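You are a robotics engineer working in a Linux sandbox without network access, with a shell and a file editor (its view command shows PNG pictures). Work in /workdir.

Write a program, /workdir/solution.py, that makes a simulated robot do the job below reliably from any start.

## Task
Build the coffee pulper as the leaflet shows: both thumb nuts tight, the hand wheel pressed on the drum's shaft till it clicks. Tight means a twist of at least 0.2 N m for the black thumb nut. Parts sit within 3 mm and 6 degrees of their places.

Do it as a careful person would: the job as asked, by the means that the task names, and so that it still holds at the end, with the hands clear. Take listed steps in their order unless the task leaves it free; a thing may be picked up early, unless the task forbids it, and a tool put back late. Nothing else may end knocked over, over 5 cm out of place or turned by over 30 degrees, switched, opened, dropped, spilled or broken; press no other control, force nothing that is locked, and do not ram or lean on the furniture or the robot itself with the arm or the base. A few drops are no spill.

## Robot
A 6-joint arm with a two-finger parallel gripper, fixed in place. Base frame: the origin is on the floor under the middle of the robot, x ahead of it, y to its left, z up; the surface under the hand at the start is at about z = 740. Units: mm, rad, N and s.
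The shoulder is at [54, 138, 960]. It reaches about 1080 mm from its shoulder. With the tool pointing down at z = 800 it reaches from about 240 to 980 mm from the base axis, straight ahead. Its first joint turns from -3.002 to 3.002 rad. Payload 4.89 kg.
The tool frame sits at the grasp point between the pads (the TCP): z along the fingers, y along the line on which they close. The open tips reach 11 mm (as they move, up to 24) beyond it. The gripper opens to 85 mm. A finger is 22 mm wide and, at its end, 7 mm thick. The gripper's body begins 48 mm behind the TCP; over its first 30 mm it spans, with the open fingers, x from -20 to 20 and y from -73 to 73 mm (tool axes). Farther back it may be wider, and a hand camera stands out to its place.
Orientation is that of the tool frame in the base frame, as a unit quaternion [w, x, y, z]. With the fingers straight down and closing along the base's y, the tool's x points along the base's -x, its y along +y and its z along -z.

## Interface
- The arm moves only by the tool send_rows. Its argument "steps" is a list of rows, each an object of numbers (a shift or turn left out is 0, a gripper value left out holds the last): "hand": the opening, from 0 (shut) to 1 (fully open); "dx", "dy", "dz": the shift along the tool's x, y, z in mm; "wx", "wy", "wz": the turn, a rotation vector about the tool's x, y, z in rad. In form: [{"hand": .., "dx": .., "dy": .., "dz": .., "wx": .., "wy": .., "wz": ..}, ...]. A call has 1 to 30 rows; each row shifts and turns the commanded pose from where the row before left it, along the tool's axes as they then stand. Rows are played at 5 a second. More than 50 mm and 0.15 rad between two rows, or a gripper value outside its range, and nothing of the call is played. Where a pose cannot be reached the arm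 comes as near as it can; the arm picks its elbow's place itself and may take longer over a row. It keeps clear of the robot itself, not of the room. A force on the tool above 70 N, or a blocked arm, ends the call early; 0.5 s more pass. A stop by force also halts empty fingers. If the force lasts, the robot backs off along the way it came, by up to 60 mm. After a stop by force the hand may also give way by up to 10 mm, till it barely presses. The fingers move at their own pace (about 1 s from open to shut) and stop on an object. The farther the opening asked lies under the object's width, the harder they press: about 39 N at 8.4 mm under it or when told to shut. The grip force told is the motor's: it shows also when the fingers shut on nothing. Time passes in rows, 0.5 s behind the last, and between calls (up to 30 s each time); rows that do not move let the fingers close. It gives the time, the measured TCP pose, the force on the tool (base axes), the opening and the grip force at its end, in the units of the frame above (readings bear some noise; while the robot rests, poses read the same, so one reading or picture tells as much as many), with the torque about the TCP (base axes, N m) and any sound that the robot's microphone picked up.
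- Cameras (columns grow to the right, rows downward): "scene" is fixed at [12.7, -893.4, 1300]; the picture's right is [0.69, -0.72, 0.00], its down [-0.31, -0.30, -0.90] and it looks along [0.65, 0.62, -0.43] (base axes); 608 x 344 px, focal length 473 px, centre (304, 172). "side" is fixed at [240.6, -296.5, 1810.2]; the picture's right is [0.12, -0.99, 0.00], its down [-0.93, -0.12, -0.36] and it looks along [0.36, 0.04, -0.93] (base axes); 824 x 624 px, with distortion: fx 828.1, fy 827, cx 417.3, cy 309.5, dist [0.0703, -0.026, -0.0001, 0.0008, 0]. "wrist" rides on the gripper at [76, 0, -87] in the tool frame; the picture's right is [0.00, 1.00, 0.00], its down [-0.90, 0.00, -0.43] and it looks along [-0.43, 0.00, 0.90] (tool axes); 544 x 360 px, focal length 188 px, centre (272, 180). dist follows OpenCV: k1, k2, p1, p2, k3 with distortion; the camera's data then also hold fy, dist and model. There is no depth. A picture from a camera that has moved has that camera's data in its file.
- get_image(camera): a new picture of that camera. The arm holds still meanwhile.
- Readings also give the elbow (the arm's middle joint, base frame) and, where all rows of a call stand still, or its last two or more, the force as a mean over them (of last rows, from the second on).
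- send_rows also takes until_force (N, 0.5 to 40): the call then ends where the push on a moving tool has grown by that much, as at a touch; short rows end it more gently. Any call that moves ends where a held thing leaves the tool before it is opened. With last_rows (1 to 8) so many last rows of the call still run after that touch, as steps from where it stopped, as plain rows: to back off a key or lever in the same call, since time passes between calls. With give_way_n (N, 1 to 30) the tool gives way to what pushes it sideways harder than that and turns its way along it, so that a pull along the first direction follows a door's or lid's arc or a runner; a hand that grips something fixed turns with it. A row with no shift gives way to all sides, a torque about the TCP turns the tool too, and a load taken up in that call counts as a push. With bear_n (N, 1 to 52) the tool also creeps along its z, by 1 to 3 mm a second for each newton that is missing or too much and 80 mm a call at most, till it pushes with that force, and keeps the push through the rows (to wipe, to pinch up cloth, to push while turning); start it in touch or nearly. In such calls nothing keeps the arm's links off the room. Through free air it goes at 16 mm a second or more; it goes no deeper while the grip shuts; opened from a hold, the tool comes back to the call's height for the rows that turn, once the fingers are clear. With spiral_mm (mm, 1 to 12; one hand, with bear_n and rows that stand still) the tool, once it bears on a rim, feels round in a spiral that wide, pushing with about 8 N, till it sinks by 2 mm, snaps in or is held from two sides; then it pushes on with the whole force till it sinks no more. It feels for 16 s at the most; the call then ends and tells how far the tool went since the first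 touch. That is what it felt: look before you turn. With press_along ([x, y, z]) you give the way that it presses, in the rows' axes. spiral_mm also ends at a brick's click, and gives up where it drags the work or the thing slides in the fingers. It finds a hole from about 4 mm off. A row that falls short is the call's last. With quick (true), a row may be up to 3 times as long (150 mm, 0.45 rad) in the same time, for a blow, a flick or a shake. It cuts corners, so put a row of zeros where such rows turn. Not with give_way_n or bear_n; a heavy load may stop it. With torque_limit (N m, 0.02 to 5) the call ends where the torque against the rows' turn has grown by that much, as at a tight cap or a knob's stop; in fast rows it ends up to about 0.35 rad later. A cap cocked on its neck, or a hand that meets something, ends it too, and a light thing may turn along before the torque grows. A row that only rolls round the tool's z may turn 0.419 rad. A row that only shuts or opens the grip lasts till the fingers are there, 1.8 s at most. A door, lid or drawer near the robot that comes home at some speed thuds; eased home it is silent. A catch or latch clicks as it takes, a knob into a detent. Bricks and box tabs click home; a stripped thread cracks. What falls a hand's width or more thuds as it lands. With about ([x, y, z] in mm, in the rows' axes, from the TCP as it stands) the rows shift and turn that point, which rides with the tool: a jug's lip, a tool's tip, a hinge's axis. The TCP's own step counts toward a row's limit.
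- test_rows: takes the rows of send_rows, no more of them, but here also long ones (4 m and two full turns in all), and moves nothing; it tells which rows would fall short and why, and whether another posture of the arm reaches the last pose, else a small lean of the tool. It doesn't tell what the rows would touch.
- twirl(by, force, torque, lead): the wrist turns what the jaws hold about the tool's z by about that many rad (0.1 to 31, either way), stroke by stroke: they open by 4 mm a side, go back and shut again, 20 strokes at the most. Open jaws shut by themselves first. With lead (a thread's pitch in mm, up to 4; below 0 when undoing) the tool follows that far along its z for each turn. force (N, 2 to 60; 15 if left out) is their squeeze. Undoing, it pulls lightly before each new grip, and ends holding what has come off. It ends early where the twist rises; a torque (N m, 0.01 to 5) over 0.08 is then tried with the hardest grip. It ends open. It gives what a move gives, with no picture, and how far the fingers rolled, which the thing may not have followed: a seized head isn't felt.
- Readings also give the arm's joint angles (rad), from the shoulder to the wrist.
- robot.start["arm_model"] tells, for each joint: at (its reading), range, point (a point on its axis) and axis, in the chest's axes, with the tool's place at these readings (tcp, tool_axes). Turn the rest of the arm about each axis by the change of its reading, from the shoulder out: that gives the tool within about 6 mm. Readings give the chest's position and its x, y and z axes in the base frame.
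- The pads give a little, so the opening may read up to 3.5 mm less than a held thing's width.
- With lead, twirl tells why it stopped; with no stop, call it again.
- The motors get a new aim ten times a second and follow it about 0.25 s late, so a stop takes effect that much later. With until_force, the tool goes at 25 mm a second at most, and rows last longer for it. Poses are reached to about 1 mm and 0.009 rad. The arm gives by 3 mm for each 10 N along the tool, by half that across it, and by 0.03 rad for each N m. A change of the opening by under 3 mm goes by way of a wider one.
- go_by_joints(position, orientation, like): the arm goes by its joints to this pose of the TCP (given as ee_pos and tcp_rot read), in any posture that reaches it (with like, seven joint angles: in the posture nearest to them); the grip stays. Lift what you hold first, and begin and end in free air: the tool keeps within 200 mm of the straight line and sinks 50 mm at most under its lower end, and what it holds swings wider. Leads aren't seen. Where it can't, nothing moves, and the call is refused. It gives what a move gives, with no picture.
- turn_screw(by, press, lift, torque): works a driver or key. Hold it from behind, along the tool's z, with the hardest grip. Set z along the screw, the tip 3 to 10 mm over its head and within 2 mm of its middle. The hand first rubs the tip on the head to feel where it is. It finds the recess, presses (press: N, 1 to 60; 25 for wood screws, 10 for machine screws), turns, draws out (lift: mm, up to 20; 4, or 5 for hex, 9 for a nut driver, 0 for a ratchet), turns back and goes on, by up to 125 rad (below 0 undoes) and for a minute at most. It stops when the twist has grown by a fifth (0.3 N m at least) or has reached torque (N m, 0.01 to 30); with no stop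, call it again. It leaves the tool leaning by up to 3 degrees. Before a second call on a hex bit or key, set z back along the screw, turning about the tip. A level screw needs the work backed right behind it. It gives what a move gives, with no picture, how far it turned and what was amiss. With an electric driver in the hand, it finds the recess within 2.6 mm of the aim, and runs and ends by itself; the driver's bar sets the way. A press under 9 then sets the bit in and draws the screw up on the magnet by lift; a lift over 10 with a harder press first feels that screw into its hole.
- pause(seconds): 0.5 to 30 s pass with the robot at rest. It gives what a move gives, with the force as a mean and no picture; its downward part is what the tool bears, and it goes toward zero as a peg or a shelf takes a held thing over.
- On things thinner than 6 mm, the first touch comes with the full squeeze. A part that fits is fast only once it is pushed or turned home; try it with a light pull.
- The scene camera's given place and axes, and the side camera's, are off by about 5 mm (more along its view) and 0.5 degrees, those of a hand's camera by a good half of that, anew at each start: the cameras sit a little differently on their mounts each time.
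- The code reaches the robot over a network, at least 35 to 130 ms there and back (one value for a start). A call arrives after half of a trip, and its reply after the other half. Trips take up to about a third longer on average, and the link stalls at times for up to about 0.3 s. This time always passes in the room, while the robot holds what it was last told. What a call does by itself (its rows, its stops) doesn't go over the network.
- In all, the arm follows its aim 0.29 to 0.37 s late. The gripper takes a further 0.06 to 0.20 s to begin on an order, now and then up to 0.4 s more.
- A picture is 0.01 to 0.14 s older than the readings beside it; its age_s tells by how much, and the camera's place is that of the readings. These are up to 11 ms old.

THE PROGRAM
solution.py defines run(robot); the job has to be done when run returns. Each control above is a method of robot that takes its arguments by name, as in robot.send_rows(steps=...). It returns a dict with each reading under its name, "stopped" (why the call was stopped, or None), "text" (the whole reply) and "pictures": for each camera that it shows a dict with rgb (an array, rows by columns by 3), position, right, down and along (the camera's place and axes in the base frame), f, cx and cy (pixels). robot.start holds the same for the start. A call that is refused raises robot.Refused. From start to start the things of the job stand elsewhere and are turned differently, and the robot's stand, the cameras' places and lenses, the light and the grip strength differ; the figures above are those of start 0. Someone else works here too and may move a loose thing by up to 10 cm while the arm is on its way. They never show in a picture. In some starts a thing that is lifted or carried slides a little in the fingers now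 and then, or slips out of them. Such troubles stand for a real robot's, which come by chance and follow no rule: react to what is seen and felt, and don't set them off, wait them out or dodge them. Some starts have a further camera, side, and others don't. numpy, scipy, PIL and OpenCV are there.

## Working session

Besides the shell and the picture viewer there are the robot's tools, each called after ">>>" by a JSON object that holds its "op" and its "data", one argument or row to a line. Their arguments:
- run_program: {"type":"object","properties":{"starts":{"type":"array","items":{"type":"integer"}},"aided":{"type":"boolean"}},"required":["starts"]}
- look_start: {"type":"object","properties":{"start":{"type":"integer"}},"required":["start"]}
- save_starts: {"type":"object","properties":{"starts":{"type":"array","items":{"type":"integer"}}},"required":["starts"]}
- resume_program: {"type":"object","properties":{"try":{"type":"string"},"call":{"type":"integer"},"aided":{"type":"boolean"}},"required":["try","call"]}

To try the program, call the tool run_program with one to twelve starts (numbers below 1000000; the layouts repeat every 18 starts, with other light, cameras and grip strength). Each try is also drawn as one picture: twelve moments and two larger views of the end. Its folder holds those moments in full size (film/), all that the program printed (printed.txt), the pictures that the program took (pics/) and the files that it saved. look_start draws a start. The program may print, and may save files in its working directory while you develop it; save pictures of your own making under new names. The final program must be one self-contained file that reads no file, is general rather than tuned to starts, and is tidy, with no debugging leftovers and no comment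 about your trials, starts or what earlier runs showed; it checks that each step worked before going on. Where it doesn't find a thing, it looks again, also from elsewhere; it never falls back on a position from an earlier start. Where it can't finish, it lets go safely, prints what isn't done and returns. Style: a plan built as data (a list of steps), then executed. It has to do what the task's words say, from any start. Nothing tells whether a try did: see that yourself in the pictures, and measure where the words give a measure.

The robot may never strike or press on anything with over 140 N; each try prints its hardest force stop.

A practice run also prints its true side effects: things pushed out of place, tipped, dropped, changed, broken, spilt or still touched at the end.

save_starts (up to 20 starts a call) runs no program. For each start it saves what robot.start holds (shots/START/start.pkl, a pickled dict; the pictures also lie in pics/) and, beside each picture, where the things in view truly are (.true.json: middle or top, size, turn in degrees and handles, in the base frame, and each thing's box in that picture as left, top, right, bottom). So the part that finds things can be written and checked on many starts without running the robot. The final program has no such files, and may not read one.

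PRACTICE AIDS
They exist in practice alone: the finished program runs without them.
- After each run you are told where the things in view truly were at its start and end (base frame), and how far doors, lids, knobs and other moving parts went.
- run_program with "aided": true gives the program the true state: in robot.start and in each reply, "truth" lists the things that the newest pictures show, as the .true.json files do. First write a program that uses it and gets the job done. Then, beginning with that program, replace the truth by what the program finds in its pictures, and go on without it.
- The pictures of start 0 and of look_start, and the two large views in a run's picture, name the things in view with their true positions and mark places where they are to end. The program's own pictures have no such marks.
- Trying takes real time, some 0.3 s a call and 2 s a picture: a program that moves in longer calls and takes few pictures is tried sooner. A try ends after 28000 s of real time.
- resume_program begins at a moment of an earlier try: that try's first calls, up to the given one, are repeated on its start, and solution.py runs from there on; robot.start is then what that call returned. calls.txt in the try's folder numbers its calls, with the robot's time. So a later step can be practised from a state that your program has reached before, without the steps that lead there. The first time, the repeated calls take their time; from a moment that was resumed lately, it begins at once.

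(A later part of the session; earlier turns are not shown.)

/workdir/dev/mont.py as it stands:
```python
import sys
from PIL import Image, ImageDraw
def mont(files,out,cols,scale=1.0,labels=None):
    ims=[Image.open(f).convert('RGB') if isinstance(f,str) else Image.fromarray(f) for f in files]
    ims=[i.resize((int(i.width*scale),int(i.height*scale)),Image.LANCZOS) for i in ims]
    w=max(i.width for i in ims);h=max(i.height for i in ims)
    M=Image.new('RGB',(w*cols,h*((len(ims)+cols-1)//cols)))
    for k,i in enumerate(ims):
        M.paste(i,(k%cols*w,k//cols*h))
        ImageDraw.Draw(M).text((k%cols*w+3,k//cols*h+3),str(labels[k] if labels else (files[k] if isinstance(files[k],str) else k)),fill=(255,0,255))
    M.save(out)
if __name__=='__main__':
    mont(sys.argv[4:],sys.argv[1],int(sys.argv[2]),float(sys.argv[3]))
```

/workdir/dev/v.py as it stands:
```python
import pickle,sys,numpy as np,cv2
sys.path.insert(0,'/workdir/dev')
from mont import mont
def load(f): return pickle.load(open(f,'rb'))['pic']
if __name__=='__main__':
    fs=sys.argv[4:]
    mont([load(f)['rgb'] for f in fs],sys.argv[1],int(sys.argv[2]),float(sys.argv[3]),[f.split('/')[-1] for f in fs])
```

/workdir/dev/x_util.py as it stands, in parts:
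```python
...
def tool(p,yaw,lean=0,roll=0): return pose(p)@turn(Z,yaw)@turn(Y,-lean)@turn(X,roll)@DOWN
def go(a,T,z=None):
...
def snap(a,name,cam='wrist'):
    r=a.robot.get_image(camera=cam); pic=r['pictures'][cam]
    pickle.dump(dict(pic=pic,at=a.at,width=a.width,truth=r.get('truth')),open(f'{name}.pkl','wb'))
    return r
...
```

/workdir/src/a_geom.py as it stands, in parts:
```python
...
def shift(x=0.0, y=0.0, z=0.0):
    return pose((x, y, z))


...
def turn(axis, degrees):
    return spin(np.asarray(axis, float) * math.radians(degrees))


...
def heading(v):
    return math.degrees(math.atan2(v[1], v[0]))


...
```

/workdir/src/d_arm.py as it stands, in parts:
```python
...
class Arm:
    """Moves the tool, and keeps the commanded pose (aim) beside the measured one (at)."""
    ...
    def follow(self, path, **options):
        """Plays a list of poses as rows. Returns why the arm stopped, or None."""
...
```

```bash
cd /workdir
head -16 runs/010_start0/printed.txt | cut -c1-230; cd runs/010_start0; python ../../dev/v.py ../../dev/m.png 2 1.2 wheel2_pre.pkl wheel2_held.pkl wheel_hover.pkl wheel_in.pkl
```

```text
wheel down t=111.6 [-0.3  0.3 -0. ] [-0.   0.1 -0.1] F=[0.1, -0.3, -0.5] M=[-0.01, -0.01, 0.02] w=36.4 g=0.1  
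wheel grip t=113.5 [-0.3  0.3 -0. ] [-0.   0.1 -0.1] F=[0.0, 0.2, 1.2] M=[0.04, 0.12, -0.04] w=26.1 g=38.9  {'mean force': [-0.24, 0.08, 0.15]}
wheel lift t=115.0  F=[-0.2, 0.0, -1.9] M=[0.01, -0.04, 0.02] w=26.1 g=38.6  
wheeldown hover t=123.1 [ 0.3 -0.1 -4.7] [-0.1  0.   0.2] F=[0.1, 0.4, -1.5] M=[-0.02, 0.03, -0.01] w=26.1 g=38.6  
wheeldown in t=125.0 [ 0.3 -0.2 -0. ] [-0.1  0.   0.2] F=[-0.7, 1.0, 1.1] M=[-0.04, 0.06, -0.02] w=26.1 g=39.1 stopped in row 4: the force on the tool changed by as much a 
wheeldown open t=126.6 [ 0.3 -0.2 -0. ] [-0.1  0.   0.2] F=[0.3, 0.8, 0.7] M=[-0.04, -0.03, -0.01] w=36.0 g=0.0  {'mean force': [-0.1, 0.22, 0.07]}
[('hand wheel', [610.0, -445.0, 775.0], 0.0, 0)]
w2 down t=138.2 [-0.5 -0.  -1. ] [ 0.1 -0.2 -0.4] F=[-0.3, 0.2, -0.7] M=[-0.01, 0.01, 0.04] w=36.3 g=0.0  
w2 grip t=139.9 [-0.6 -0.  -1.1] [ 0.1 -0.2 -0.4] F=[0.2, 0.2, 0.4] M=[-0.03, -0.02, -0.02] w=18.0 g=38.6  {'mean force': [-0.12, -0.02, -0.04]}
w2 lift t=141.5  F=[0.2, -0.5, -1.0] M=[0.02, -0.05, 0.02] w=18.0 g=38.6  
[('hand wheel', [610.0, -444.0, 816.0], 0.0, 0)]
w hover t=155.6 [ 24.5   0.3 -12.6] [-0.  -0.2 -0.1] F=[0.8, 0.0, -0.5] M=[0.0, 0.02, 0.04] w=18.0 g=38.5  
[('hand wheel', [671.0, -102.0, 813.0], -115.0, 90)]
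[111.4  -0.7  74. ] [-0.7 -0.5 -1.3]  t=157.2  F=[-0.3, -0.8, -1.3] M=[0.01, -0.03, 0.01] w=18.0 g=38.8  
[110.4  -0.8  73.6] [-0.2  0.4 -2.7]  t=158.5  F=[-0.4, 0.2, -2.7] M=[0.04, 0.01, -0.03] w=18.0 g=39.1  
[108.3  -1.1  74. ] [ 0.  -0.5 -0.9]  t=159.8  F=[0.3, -0.4, -0.9] M=[0.01, -0.03, -0.03] w=18.0 g=38.4  
```

View /workdir/dev/m.png

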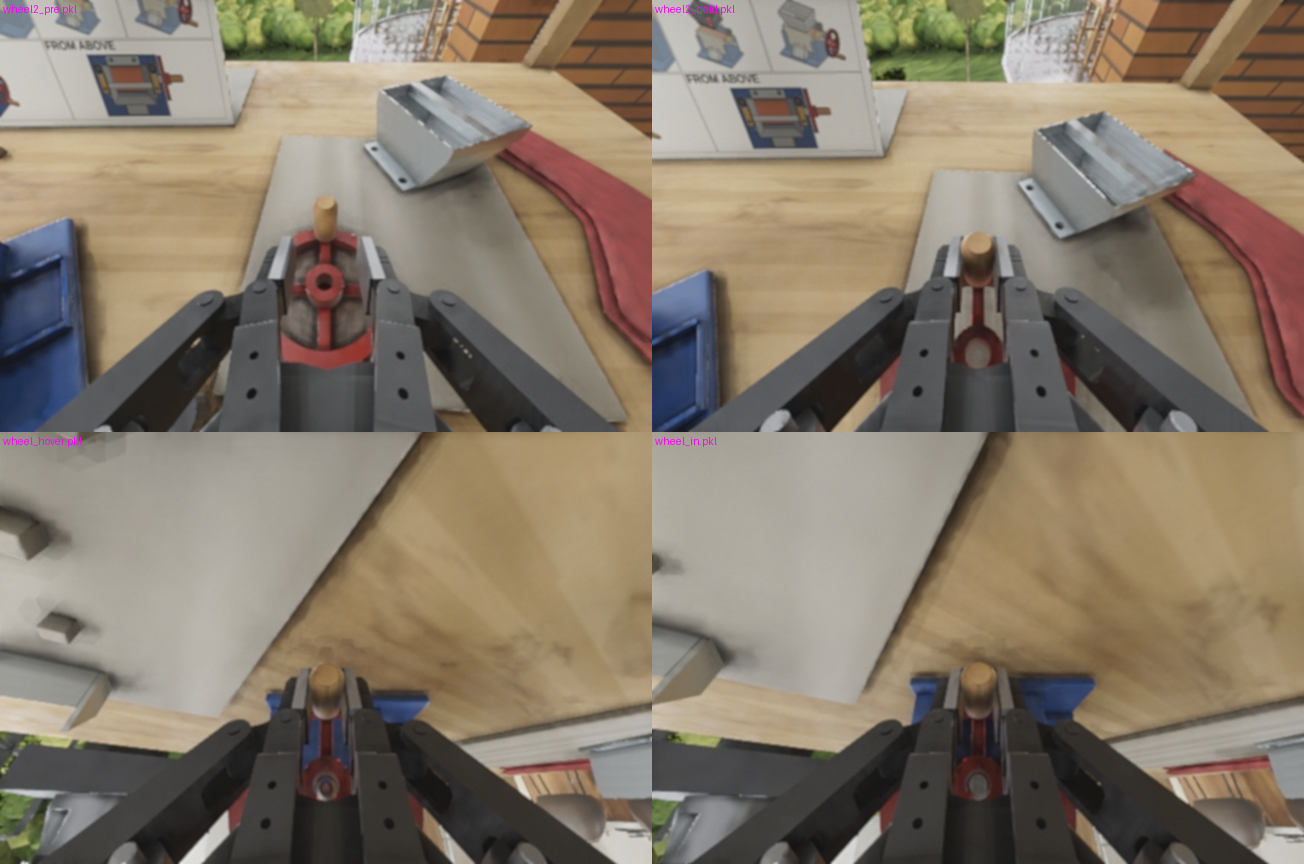

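```bash
cd /workdir && cat > /tmp/t.py <<'E'
import json,glob,math,pickle,numpy as np
for s in range(18):
    th={}
    for f in glob.glob(f'shots/{s}/pics/*.true.json'):
        for t in json.load(open(f))['things']: th[(t['name'],tuple(t['centre']))]=t
    st=pickle.load(open(f'shots/{s}/start.pkl','rb')); w=st['pictures']['wrist']
    az=[math.degrees(math.atan2(c[1],c[0]-60)) for (n,c) in th if 'cloth' not in n and 'sock' not in n]; r=[math.hypot(c[1],c[0]-60) for (n,c) in th if 'cloth' not in n and 'sock' not in n and 'leaf' not in n]
    fr=[t for t in th.values() if 'frame' in t['name']]; lf=[t for t in th.values() if 'leaf' in t['name']]
    print(s,len(th),'az %.0f..%.0f r %.0f..%.0f'%(min(az),max(az),min(r),max(r)),[(t['centre'][:2],t['yaw']) for t in fr+lf],st['ee_pos'],round(w['f']),w['rgb'].shape[:2],'dist' in w,np.round(np.array(w['position'])-st['ee_pos']),np.round(w['along'],2))
E
python /tmp/t.py; python dev/mont.py dev/m.png 5 0.42 $(for s in $(seq 0 17); do echo shots/$s/pics/000_side.png; done)
```

```text
0 12 az -46..5 r 497..899 [([569.0, -200.0], 36.0)] [538.2, 155.6, 1093.0] 188 (360, 544) False [-77.   1.  87.] [ 0.43 -0.   -0.9 ]
1 11 az -65..-15 r 511..889 [([650.0, -452.0], -46.0)] [638.8, -78.9, 1105.3] 188 (360, 544) False [-77.   0.  87.] [ 0.43  0.   -0.9 ]
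2 11 az -74..-19 r 633..882 [([573.0, -448.0], 69.0)] [241.3, -423.1, 1034.7] 188 (360, 544) False [-76.   1.  87.] [ 0.43  0.   -0.9 ]
3 11 az 35..89 r 486..860 [([315.0, 614.0], -115.0)] [351.3, 464.4, 1080.3] 188 (360, 544) False [-76.   0.  87.] [ 0.43 -0.   -0.9 ]
4 13 az 32..87 r 516..922 [([320.0, 617.0], 48.0)] [583.6, 211.5, 1068.9] 188 (360, 544) False [-76.  -0.  86.] [ 0.43  0.   -0.9 ]
5 11 az 37..92 r 399..847 [([325.0, 610.0], 68.0)] [69.7, 515.8, 1088.9] 188 (360, 544) False [-77.   0.  87.] [ 0.43 -0.   -0.9 ]
6 12 az -44..19 r 555..789 [([721.0, -37.0], -3.0)] [558.6, 102.3, 1009.1] 188 (360, 544) False [-76.   0.  87.] [ 0.43 -0.   -0.9 ]
7 10 az 16..61 r 537..862 [([585.0, 460.0], 135.0)] [560.4, -9.2, 1103.3] 188 (360, 544) False [-76.  -0.  87.] [ 0.43  0.   -0.9 ]
8 10 az 21..73 r 611..882 [([453.0, 481.0], 110.0)] [193.6, 460.6, 1107.2] 188 (360, 544) False [-76.  -0.  87.] [ 0.43 -0.   -0.9 ]
9 11 az -53..-2 r 475..802 [([668.0, -270.0], -74.0)] [520.6, -188.4, 1075.2] 188 (360, 544) False [-78.   0.  86.] [ 0.43 -0.   -0.9 ]
10 12 az -40..26 r 457..856 [([517.0, 1.0], -162.0)] [481.0, -60.9, 1030.2] 188 (360, 544) False [-77.  -0.  87.] [ 0.43 -0.   -0.9 ]
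11 11 az -56..-10 r 578..968 [([755.0, -422.0], 74.0)] [413.5, -377.3, 1007.6] 188 (360, 544) False [-76.   0.  87.] [ 0.43  0.   -0.9 ]
12 11 az 28..79 r 543..873 [([352.0, 458.0], -139.0)] [391.5, 435.8, 1061.1] 188 (360, 544) False [-76.  -0.  87.] [ 0.43  0.   -0.9 ]
13 10 az -12..40 r 540..983 [([646.0, 241.0], 125.0)] [353.7, 375.9, 1099.7] 188 (360, 544) False [-76.   0.  86.] [ 0.43 -0.   -0.9 ]
14 10 az -44..15 r 540..863 [([581.0, -142.0], 105.0)] [355.1, -311.4, 1056.0] 188 (360, 544) False [-76.   0.  87.] [ 0.43 -0.   -0.9 ]
15 11 az -26..34 r 383..749 [([673.0, 76.0], -1.0)] [470.7, -159.8, 1104.7] 188 (360, 544) False [-76.  -1.  86.] [ 0.43 -0.   -0.9 ]
16 11 az 24..75 r 498..896 [([453.0, 568.0], 34.0)] [517.9, 385.6, 1088.7] 188 (360, 544) False [-76.   0.  87.] [ 0.43  0.   -0.9 ]
17 10 az -39..14 r 567..869 [([756.0, -89.0], -96.0)] [504.9, -166.0, 1088.2] 188 (360, 544) False [-76.  -0.  87.] [ 0.43 -0.   -0.9 ]
```

View /workdir/dev/m.png

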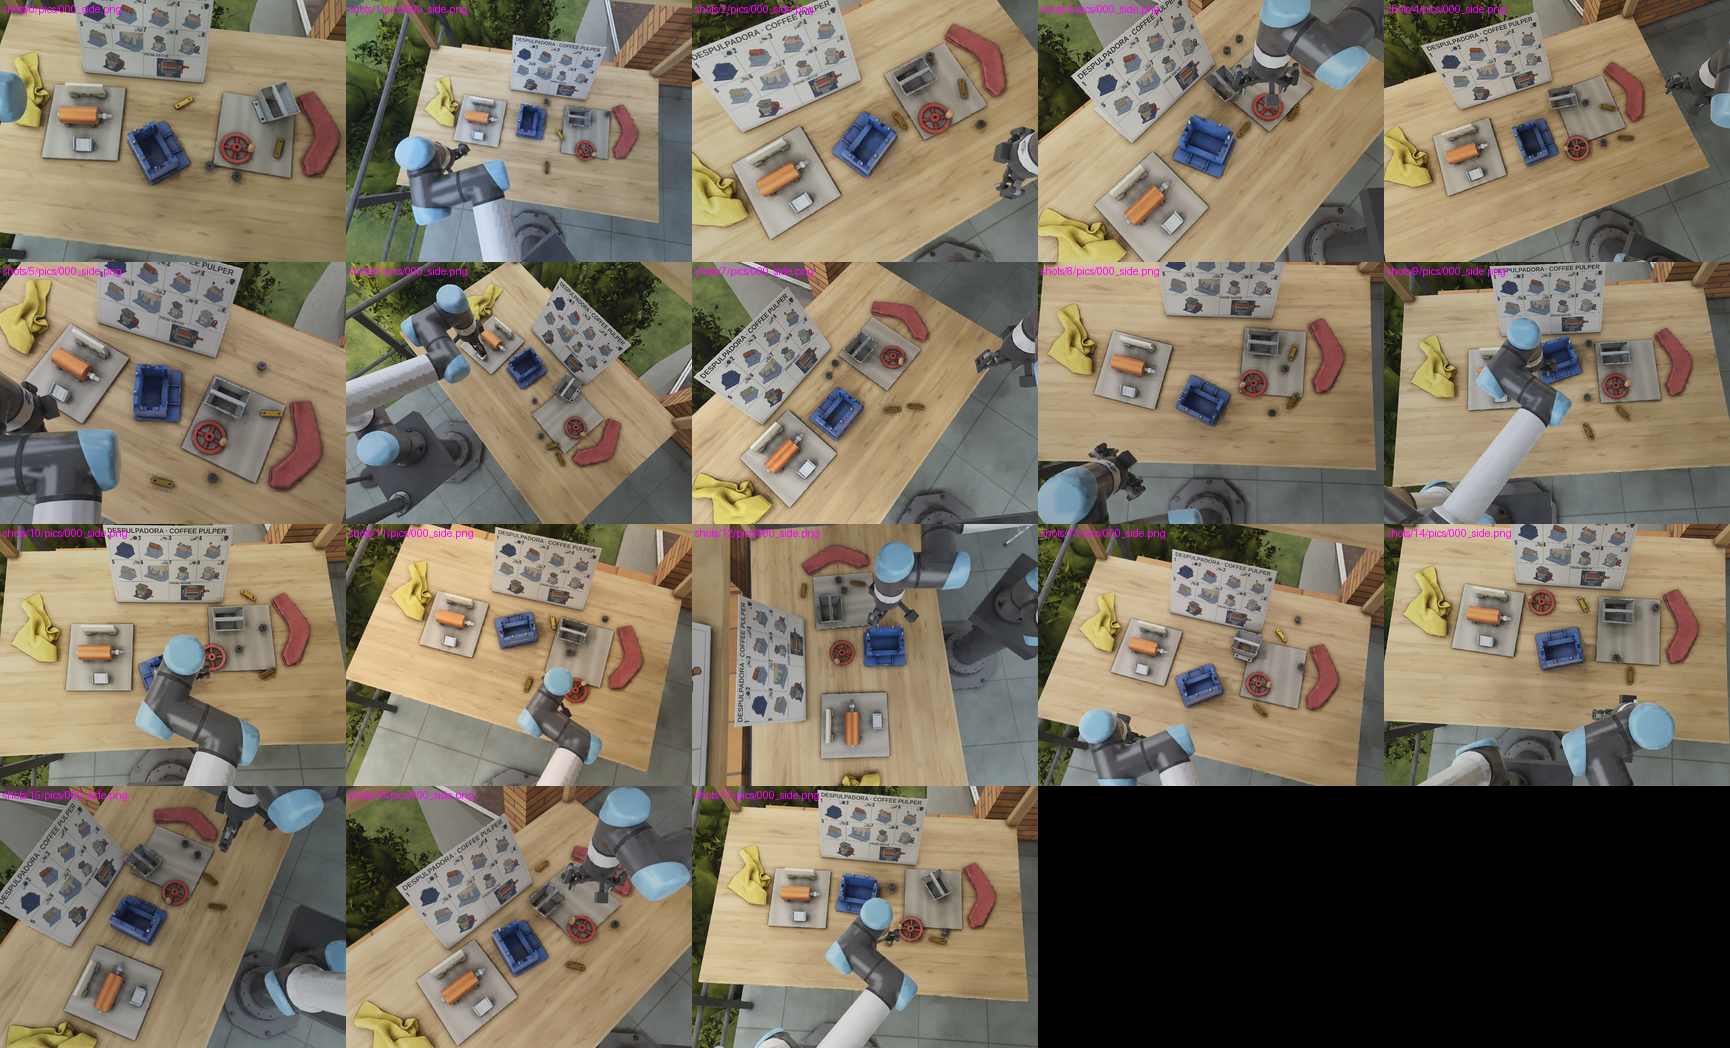

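```bash
cd /workdir && cat src/a_geom.py src/d_arm.py dev/x_util.py > solution.py; cat >> solution.py <<'E'

def run(robot):
    a=Arm(robot)
    pickle.dump({k:v for k,v in robot.start.items()},open('start.pkl','wb'))
    tr=robot.start['truth']; tr=tr['things'] if isinstance(tr,dict) else tr
    c=[t for t in tr if 'frame' in t['name']][0]['centre']; az=heading((c[0]-60,c[1]))
    first=-1 if heading((a.at[0,3]-60,a.at[1,3]))<az else 1
    for k,(r,d) in enumerate([(590,27),(590,9),(590,-9),(590,-27),(800,-27),(800,-9),(800,9),(800,27)]):
        b=az+d*first; T=shift(60)@turn(Z,b)@tool([r,0,1045],0)
        go(a,T,1045); a.follow([T]); snap(a,f's{k}')
E
```

```text
(no output)
```

>>> {"op": "run_program", "data": {
  "starts": [18,19,20,21,22,23],
  "aided": true
}}

```text
start 18: the program ran to its end; ended at 24 s after 24 calls; force stops 0; side effects: none; picture: runs/011_start18/film.png
truly, at the start (base frame, mm): pulper frame middle [569.0, -200.0, 799.0], turned 36.0 degrees; copper drum middle [651.0, 49.0, 777.0], turned -175.0 degrees; breast plate middle [738.0, 62.0, 785.0], turned -85.0 degrees; bean chute middle [556.0, 37.0, 769.0], turned -85.0 degrees; bearing cap middle [750.0, -260.0, 746.0], turned 38.0 degrees; bearing cap middle [627.0, -578.0, 755.0], turned -102.0 degrees; cherry hopper middle [767.0, -556.0, 778.0], turned 24.0 degrees; black thumb nut middle [517.0, -452.0, 752.0], turned 144.0 degrees; black thumb nut middle [539.0, -366.0, 752.0], turned 42.0 degrees; hand wheel middle [609.0, -446.0, 775.0], turned -93.0 degrees; right coffee pulper parts board middle [672.0, -504.0, 744.0], turned -93.0 degrees
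truly, at the end (base frame, mm): pulper frame middle [569.0, -200.0, 799.0], turned 36.0 degrees; copper drum middle [651.0, 49.0, 777.0], turned -175.0 degrees; breast plate middle [738.0, 62.0, 785.0], turned -85.0 degrees; bean chute middle [556.0, 37.0, 769.0], turned -85.0 degrees; bearing cap middle [750.0, -260.0, 746.0], turned 38.0 degrees; bearing cap middle [627.0, -578.0, 755.0], turned -102.0 degrees; cherry hopper middle [767.0, -556.0, 778.0], turned 24.0 degrees; black thumb nut middle [517.0, -452.0, 752.0], turned 144.0 degrees; black thumb nut middle [539.0, -366.0, 752.0], turned 42.0 degrees; hand wheel middle [609.0, -446.0, 775.0], turned -93.0 degrees; right coffee pulper parts board middle [672.0, -504.0, 744.0], turned -93.0 degrees; red sock middle [694.0, -703.0, 748.0], its own corners (two of the hem, then the upper outer ends) [[553.0, -671.0, 752.0], [689.0, -769.0, 748.0], [846.0, -691.0, 751.0], [818.0, -643.0, 756.0]], the middle of its top edge [666.0, -699.0, 746.0], 100% lying open; red sock middle [694.0, -699.0, 742.0], its own corners (two of the hem, then the upper outer ends) [[552.0, -667.0, 744.0], [689.0, -766.0, 742.0], [847.0, -688.0, 743.0], [817.0, -636.0, 745.0]], the middle of its top edge [666.0, -695.0, 741.0], 100% lying open

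start 19: the program ran to its end; ended at 24 s after 24 calls; force stops 0; side effects: none; picture: runs/011_start19/film.png
truly, at the start (base frame, mm): pulper frame middle [650.0, -452.0, 799.0], turned -46.0 degrees; copper drum middle [826.0, -253.0, 777.0], turned 133.0 degrees; breast plate middle [890.0, -312.0, 785.0], turned -137.0 degrees; bean chute middle [757.0, -185.0, 769.0], turned -137.0 degrees; bearing cap middle [412.0, -370.0, 746.0], turned 49.0 degrees; bearing cap middle [499.0, -534.0, 752.0], turned 88.0 degrees; cherry hopper middle [520.0, -663.0, 778.0], turned -135.0 degrees; black thumb nut middle [693.0, -591.0, 752.0], turned 179.0 degrees; black thumb nut middle [438.0, -805.0, 761.0], turned -117.0 degrees; hand wheel middle [360.0, -583.0, 775.0], turned -157.0 degrees; right coffee pulper parts board middle [435.0, -654.0, 744.0], turned -135.0 degrees
truly, at the end (base frame, mm): pulper frame middle [650.0, -452.0, 799.0], turned -46.0 degrees; copper drum middle [826.0, -253.0, 777.0], turned 133.0 degrees; breast plate middle [890.0, -312.0, 785.0], turned -137.0 degrees; bean chute middle [757.0, -185.0, 769.0], turned -137.0 degrees; bearing cap middle [412.0, -370.0, 746.0], turned 49.0 degrees; bearing cap middle [499.0, -534.0, 752.0], turned 88.0 degrees; cherry hopper middle [520.0, -663.0, 778.0], turned -135.0 degrees; black thumb nut middle [693.0, -591.0, 752.0], turned 179.0 degrees; black thumb nut middle [438.0, -805.0, 761.0], turned -117.0 degrees; hand wheel middle [360.0, -583.0, 775.0], turned -157.0 degrees; right coffee pulper parts board middle [435.0, -654.0, 744.0], turned -135.0 degrees; red sock middle [312.0, -811.0, 748.0], its own corners (two of the hem, then the upper outer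 ends) [[235.0, -688.0, 752.0], [262.0, -854.0, 748.0], [428.0, -910.0, 751.0], [442.0, -856.0, 756.0]], the middle of its top edge [295.0, -789.0, 746.0], 100% lying open; red sock middle [315.0, -808.0, 742.0], its own corners (two of the hem, then the upper outer ends) [[237.0, -685.0, 744.0], [264.0, -852.0, 742.0], [431.0, -908.0, 743.0], [447.0, -851.0, 745.0]], the middle of its top edge [298.0, -786.0, 741.0], 100% lying open; coffee pulper leaflet middle [788.0, -693.0, 873.0], turned -136.0 degrees

start 20: the program ran to its end; ended at 26 s after 24 calls; force stops 0; side effects: none; picture: runs/011_start20/film.png
truly, at the start (base frame, mm): pulper frame middle [573.0, -448.0, 799.0], turned 69.0 degrees; copper drum middle [779.0, -283.0, 777.0], turned 138.0 degrees; breast plate middle [847.0, -337.0, 785.0], turned -132.0 degrees; bean chute middle [705.0, -221.0, 769.0], turned -132.0 degrees; bearing cap middle [485.0, -555.0, 746.0], turned 51.0 degrees; bearing cap middle [314.0, -714.0, 755.0], turned -157.0 degrees; cherry hopper middle [485.0, -698.0, 778.0], turned -135.0 degrees; black thumb nut middle [235.0, -608.0, 752.0], turned -145.0 degrees; black thumb nut middle [445.0, -793.0, 761.0], turned -83.0 degrees; hand wheel middle [379.0, -589.0, 775.0], turned -156.0 degrees; left coffee pulper parts board middle [776.0, -273.0, 753.0], turned -132.0 degrees
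truly, at the end (base frame, mm): pulper frame middle [573.0, -448.0, 799.0], turned 69.0 degrees; copper drum middle [779.0, -283.0, 777.0], turned 138.0 degrees; breast plate middle [847.0, -337.0, 785.0], turned -132.0 degrees; bean chute middle [705.0, -221.0, 769.0], turned -132.0 degrees; bearing cap middle [485.0, -555.0, 746.0], turned 51.0 degrees; bearing cap middle [314.0, -714.0, 755.0], turned -157.0 degrees; cherry hopper middle [485.0, -698.0, 778.0], turned -135.0 degrees; black thumb nut middle [235.0, -608.0, 752.0], turned -145.0 degrees; black thumb nut middle [445.0, -793.0, 761.0], turned -83.0 degrees; hand wheel middle [379.0, -589.0, 775.0], turned -156.0 degrees; yellow face cloth middle [968.0, -172.0, 760.0], its own corners [[909.0, -92.0, 743.0], [912.0, -197.0, 743.0], [1104.0, -280.0, 743.0], [1024.0, -72.0, 745.0]], 34% lying open; left coffee pulper parts board middle [776.0, -273.0, 753.0], turned -132.0 degrees; coffee pulper leaflet middle [867.0, -590.0, 873.0], turned -138.0 degrees

start 21: the program ran to its end; ended at 25 s after 24 calls; force stops 0; side effects: none; picture: runs/011_start21/film.png
truly, at the start (base frame, mm): pulper frame middle [314.0, 614.0, 799.0], turned -114.0 degrees; copper drum middle [144.0, 782.0, 777.0], turned -136.0 degrees; breast plate middle [203.0, 848.0, 785.0], turned -46.0 degrees; bean chute middle [78.0, 712.0, 769.0], turned -46.0 degrees; bearing cap middle [382.0, 478.0, 746.0], turned -124.0 degrees; bearing cap middle [440.0, 304.0, 746.0], turned -125.0 degrees; cherry hopper middle [537.0, 534.0, 778.0], turned -142.0 degrees; black thumb nut middle [698.0, 523.0, 752.0], turned -67.0 degrees; black thumb nut middle [748.0, 475.0, 752.0], turned -175.0 degrees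; hand wheel middle [462.0, 392.0, 775.0], turned -45.0 degrees; red sock middle [705.0, 277.0, 748.0], its own corners (two of the hem, then the upper outer ends) [[582.0, 200.0, 752.0], [748.0, 227.0, 748.0], [804.0, 393.0, 751.0], [749.0, 407.0, 756.0]], the middle of its top edge [682.0, 260.0, 746.0], 100% lying open; red sock middle [702.0, 280.0, 742.0], its own corners (two of the hem, then the upper outer ends) [[579.0, 202.0, 744.0], [746.0, 229.0, 742.0], [802.0, 396.0, 743.0], [744.0, 411.0, 745.0]], the middle of its top edge [679.0, 263.0, 741.0], 100% lying open; right coffee pulper parts board middle [548.0, 400.0, 744.0], turned -45.0 degrees
truly, at the end (base frame, mm): pulper frame middle [314.0, 614.0, 799.0], turned -114.0 degrees; copper drum middle [144.0, 782.0, 777.0], turned -136.0 degrees; breast plate middle [203.0, 848.0, 785.0], turned -46.0 degrees; bean chute middle [78.0, 712.0, 769.0], turned -46.0 degrees; bearing cap middle [382.0, 478.0, 746.0], turned -124.0 degrees; bearing cap middle [440.0, 304.0, 746.0], turned -125.0 degrees; cherry hopper middle [537.0, 534.0, 778.0], turned -142.0 degrees; black thumb nut middle [698.0, 523.0, 752.0], turned -67.0 degrees; black thumb nut middle [748.0, 475.0, 752.0], turned -175.0 degrees; hand wheel middle [462.0, 392.0, 775.0], turned -45.0 degrees; right coffee pulper parts board middle [548.0, 400.0, 744.0], turned -45.0 degrees; coffee pulper leaflet middle [561.0, 783.0, 873.0], turned -43.0 degrees; red sock middle [705.0, 277.0, 748.0], its own corners (two of the hem, then the upper outer ends) [[582.0, 200.0, 752.0], [748.0, 227.0, 748.0], [804.0, 393.0, 751.0], [749.0, 407.0, 756.0]], the middle of its top edge [682.0, 260.0, 746.0], 100% lying open; red sock middle [702.0,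 280.0, 742.0], its own corners (two of the hem, then the upper outer ends) [[579.0, 202.0, 744.0], [746.0, 229.0, 742.0], [802.0, 396.0, 743.0], [744.0, 411.0, 745.0]], the middle of its top edge [679.0, 263.0, 741.0], 100% lying open

start 22: the program ran to its end; ended at 26 s after 24 calls; force stops 0; side effects: none; picture: runs/011_start22/film.png
truly, at the start (base frame, mm): pulper frame middle [320.0, 617.0, 799.0], turned 48.0 degrees; copper drum middle [166.0, 841.0, 777.0], turned -135.0 degrees; breast plate middle [224.0, 907.0, 785.0], turned -45.0 degrees; bean chute middle [100.0, 770.0, 769.0], turned -45.0 degrees; bearing cap middle [588.0, 398.0, 755.0], turned -168.0 degrees; bearing cap middle [496.0, 277.0, 746.0], turned -159.0 degrees; cherry hopper middle [540.0, 595.0, 778.0], turned -53.0 degrees; black thumb nut middle [564.0, 492.0, 761.0], turned 143.0 degrees; black thumb nut middle [434.0, 356.0, 752.0], turned 44.0 degrees; hand wheel middle [365.0, 448.0, 774.0], turned 117.0 degrees; left coffee pulper parts board middle [156.0, 840.0, 753.0], turned -45.0 degrees
truly, at the end (base frame, mm): pulper frame middle [320.0, 617.0, 799.0], turned 48.0 degrees; copper drum middle [166.0, 841.0, 777.0], turned -135.0 degrees; breast plate middle [224.0, 907.0, 785.0], turned -45.0 degrees; bean chute middle [100.0, 770.0, 769.0], turned -45.0 degrees; bearing cap middle [588.0, 398.0, 755.0], turned -168.0 degrees; bearing cap middle [496.0, 277.0, 746.0], turned -159.0 degrees; cherry hopper middle [540.0, 595.0, 778.0], turned -53.0 degrees; black thumb nut middle [564.0, 492.0, 761.0], turned 143.0 degrees; black thumb nut middle [434.0, 356.0, 752.0], turned 44.0 degrees; hand wheel middle [365.0, 448.0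, 774.0], turned 117.0 degrees; left coffee pulper parts board middle [156.0, 840.0, 753.0], turned -45.0 degrees; yellow face cloth middle [30.0, 1039.0, 760.0], its own corners [[-49.0, 979.0, 743.0], [56.0, 983.0, 743.0], [139.0, 1174.0, 743.0], [-69.0, 1095.0, 745.0]], 34% lying open

start 23: the program ran to its end; ended at 25 s after 24 calls; force stops 0; side effects: none; picture: runs/011_start23/film.png
truly, at the start (base frame, mm): pulper frame middle [325.0, 610.0, 799.0], turned 68.0 degrees; copper drum middle [110.0, 776.0, 777.0], turned -141.0 degrees; breast plate middle [174.0, 835.0, 785.0], turned -51.0 degrees; bean chute middle [37.0, 712.0, 769.0], turned -51.0 degrees; bearing cap middle [634.0, 432.0, 755.0], turned 68.0 degrees; bearing cap middle [249.0, 351.0, 746.0], turned 56.0 degrees; cherry hopper middle [521.0, 520.0, 778.0], turned -45.0 degrees; black thumb nut middle [392.0, 313.0, 752.0], turned 105.0 degrees; black thumb nut middle [671.0, 586.0, 752.0], turned 54.0 degrees; hand wheel middle [427.0, 427.0, 775.0], turned -45.0 degrees; right coffee pulper parts board middle [513.0, 435.0, 744.0], turned -45.0 degrees
truly, at the end (base frame, mm): pulper frame middle [325.0, 610.0, 799.0], turned 68.0 degrees; copper drum middle [110.0, 776.0, 777.0], turned -141.0 degrees; breast plate middle [174.0, 835.0, 785.0], turned -51.0 degrees; bean chute middle [37.0, 712.0, 769.0], turned -51.0 degrees; bearing cap middle [634.0, 432.0, 755.0], turned 68.0 degrees; bearing cap middle [249.0, 351.0, 746.0], turned 56.0 degrees; cherry hopper middle [521.0, 520.0, 778.0], turned -45.0 degrees; black thumb nut middle [392.0, 313.0, 752.0], turned 105.0 degrees; black thumb nut middle [671.0, 586.0, 752.0], turned 54.0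 degrees; hand wheel middle [427.0, 427.0, 775.0], turned -45.0 degrees; right coffee pulper parts board middle [513.0, 435.0, 744.0], turned -45.0 degrees; red sock middle [670.0, 312.0, 748.0], its own corners (two of the hem, then the upper outer ends) [[547.0, 235.0, 752.0], [713.0, 262.0, 748.0], [768.0, 428.0, 751.0], [714.0, 442.0, 756.0]], the middle of its top edge [647.0, 295.0, 746.0], 100% lying open; red sock middle [667.0, 315.0, 742.0], its own corners (two of the hem, then the upper outer ends) [[543.0, 237.0, 744.0], [711.0, 264.0, 742.0], [767.0, 431.0, 743.0], [709.0, 446.0, 745.0]], the middle of its top edge [644.0, 298.0, 741.0], 100% lying open
```

```bash
cd /workdir; ls -la --time-style=full-iso runs/*/printed.txt | tail -7; nproc
```

```text
-rw-r--r-- 1 agent agent 4209 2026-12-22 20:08:57.406852552 +0000 runs/010_start0/printed.txt
-rw-r--r-- 1 agent agent    0 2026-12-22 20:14:43.258837020 +0000 runs/011_start18/printed.txt
-rw-r--r-- 1 agent agent    0 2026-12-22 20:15:18.209343891 +0000 runs/011_start19/printed.txt
-rw-r--r-- 1 agent agent    0 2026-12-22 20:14:45.615544079 +0000 runs/011_start20/printed.txt
-rw-r--r-- 1 agent agent    0 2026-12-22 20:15:23.973333105 +0000 runs/011_start21/printed.txt
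-rw-r--r-- 1 agent agent    0 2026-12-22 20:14:46.431478374 +0000 runs/011_start22/printed.txt
-rw-r--r-- 1 agent agent    0 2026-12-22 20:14:46.260905818 +0000 runs/011_start23/printed.txt
2
```

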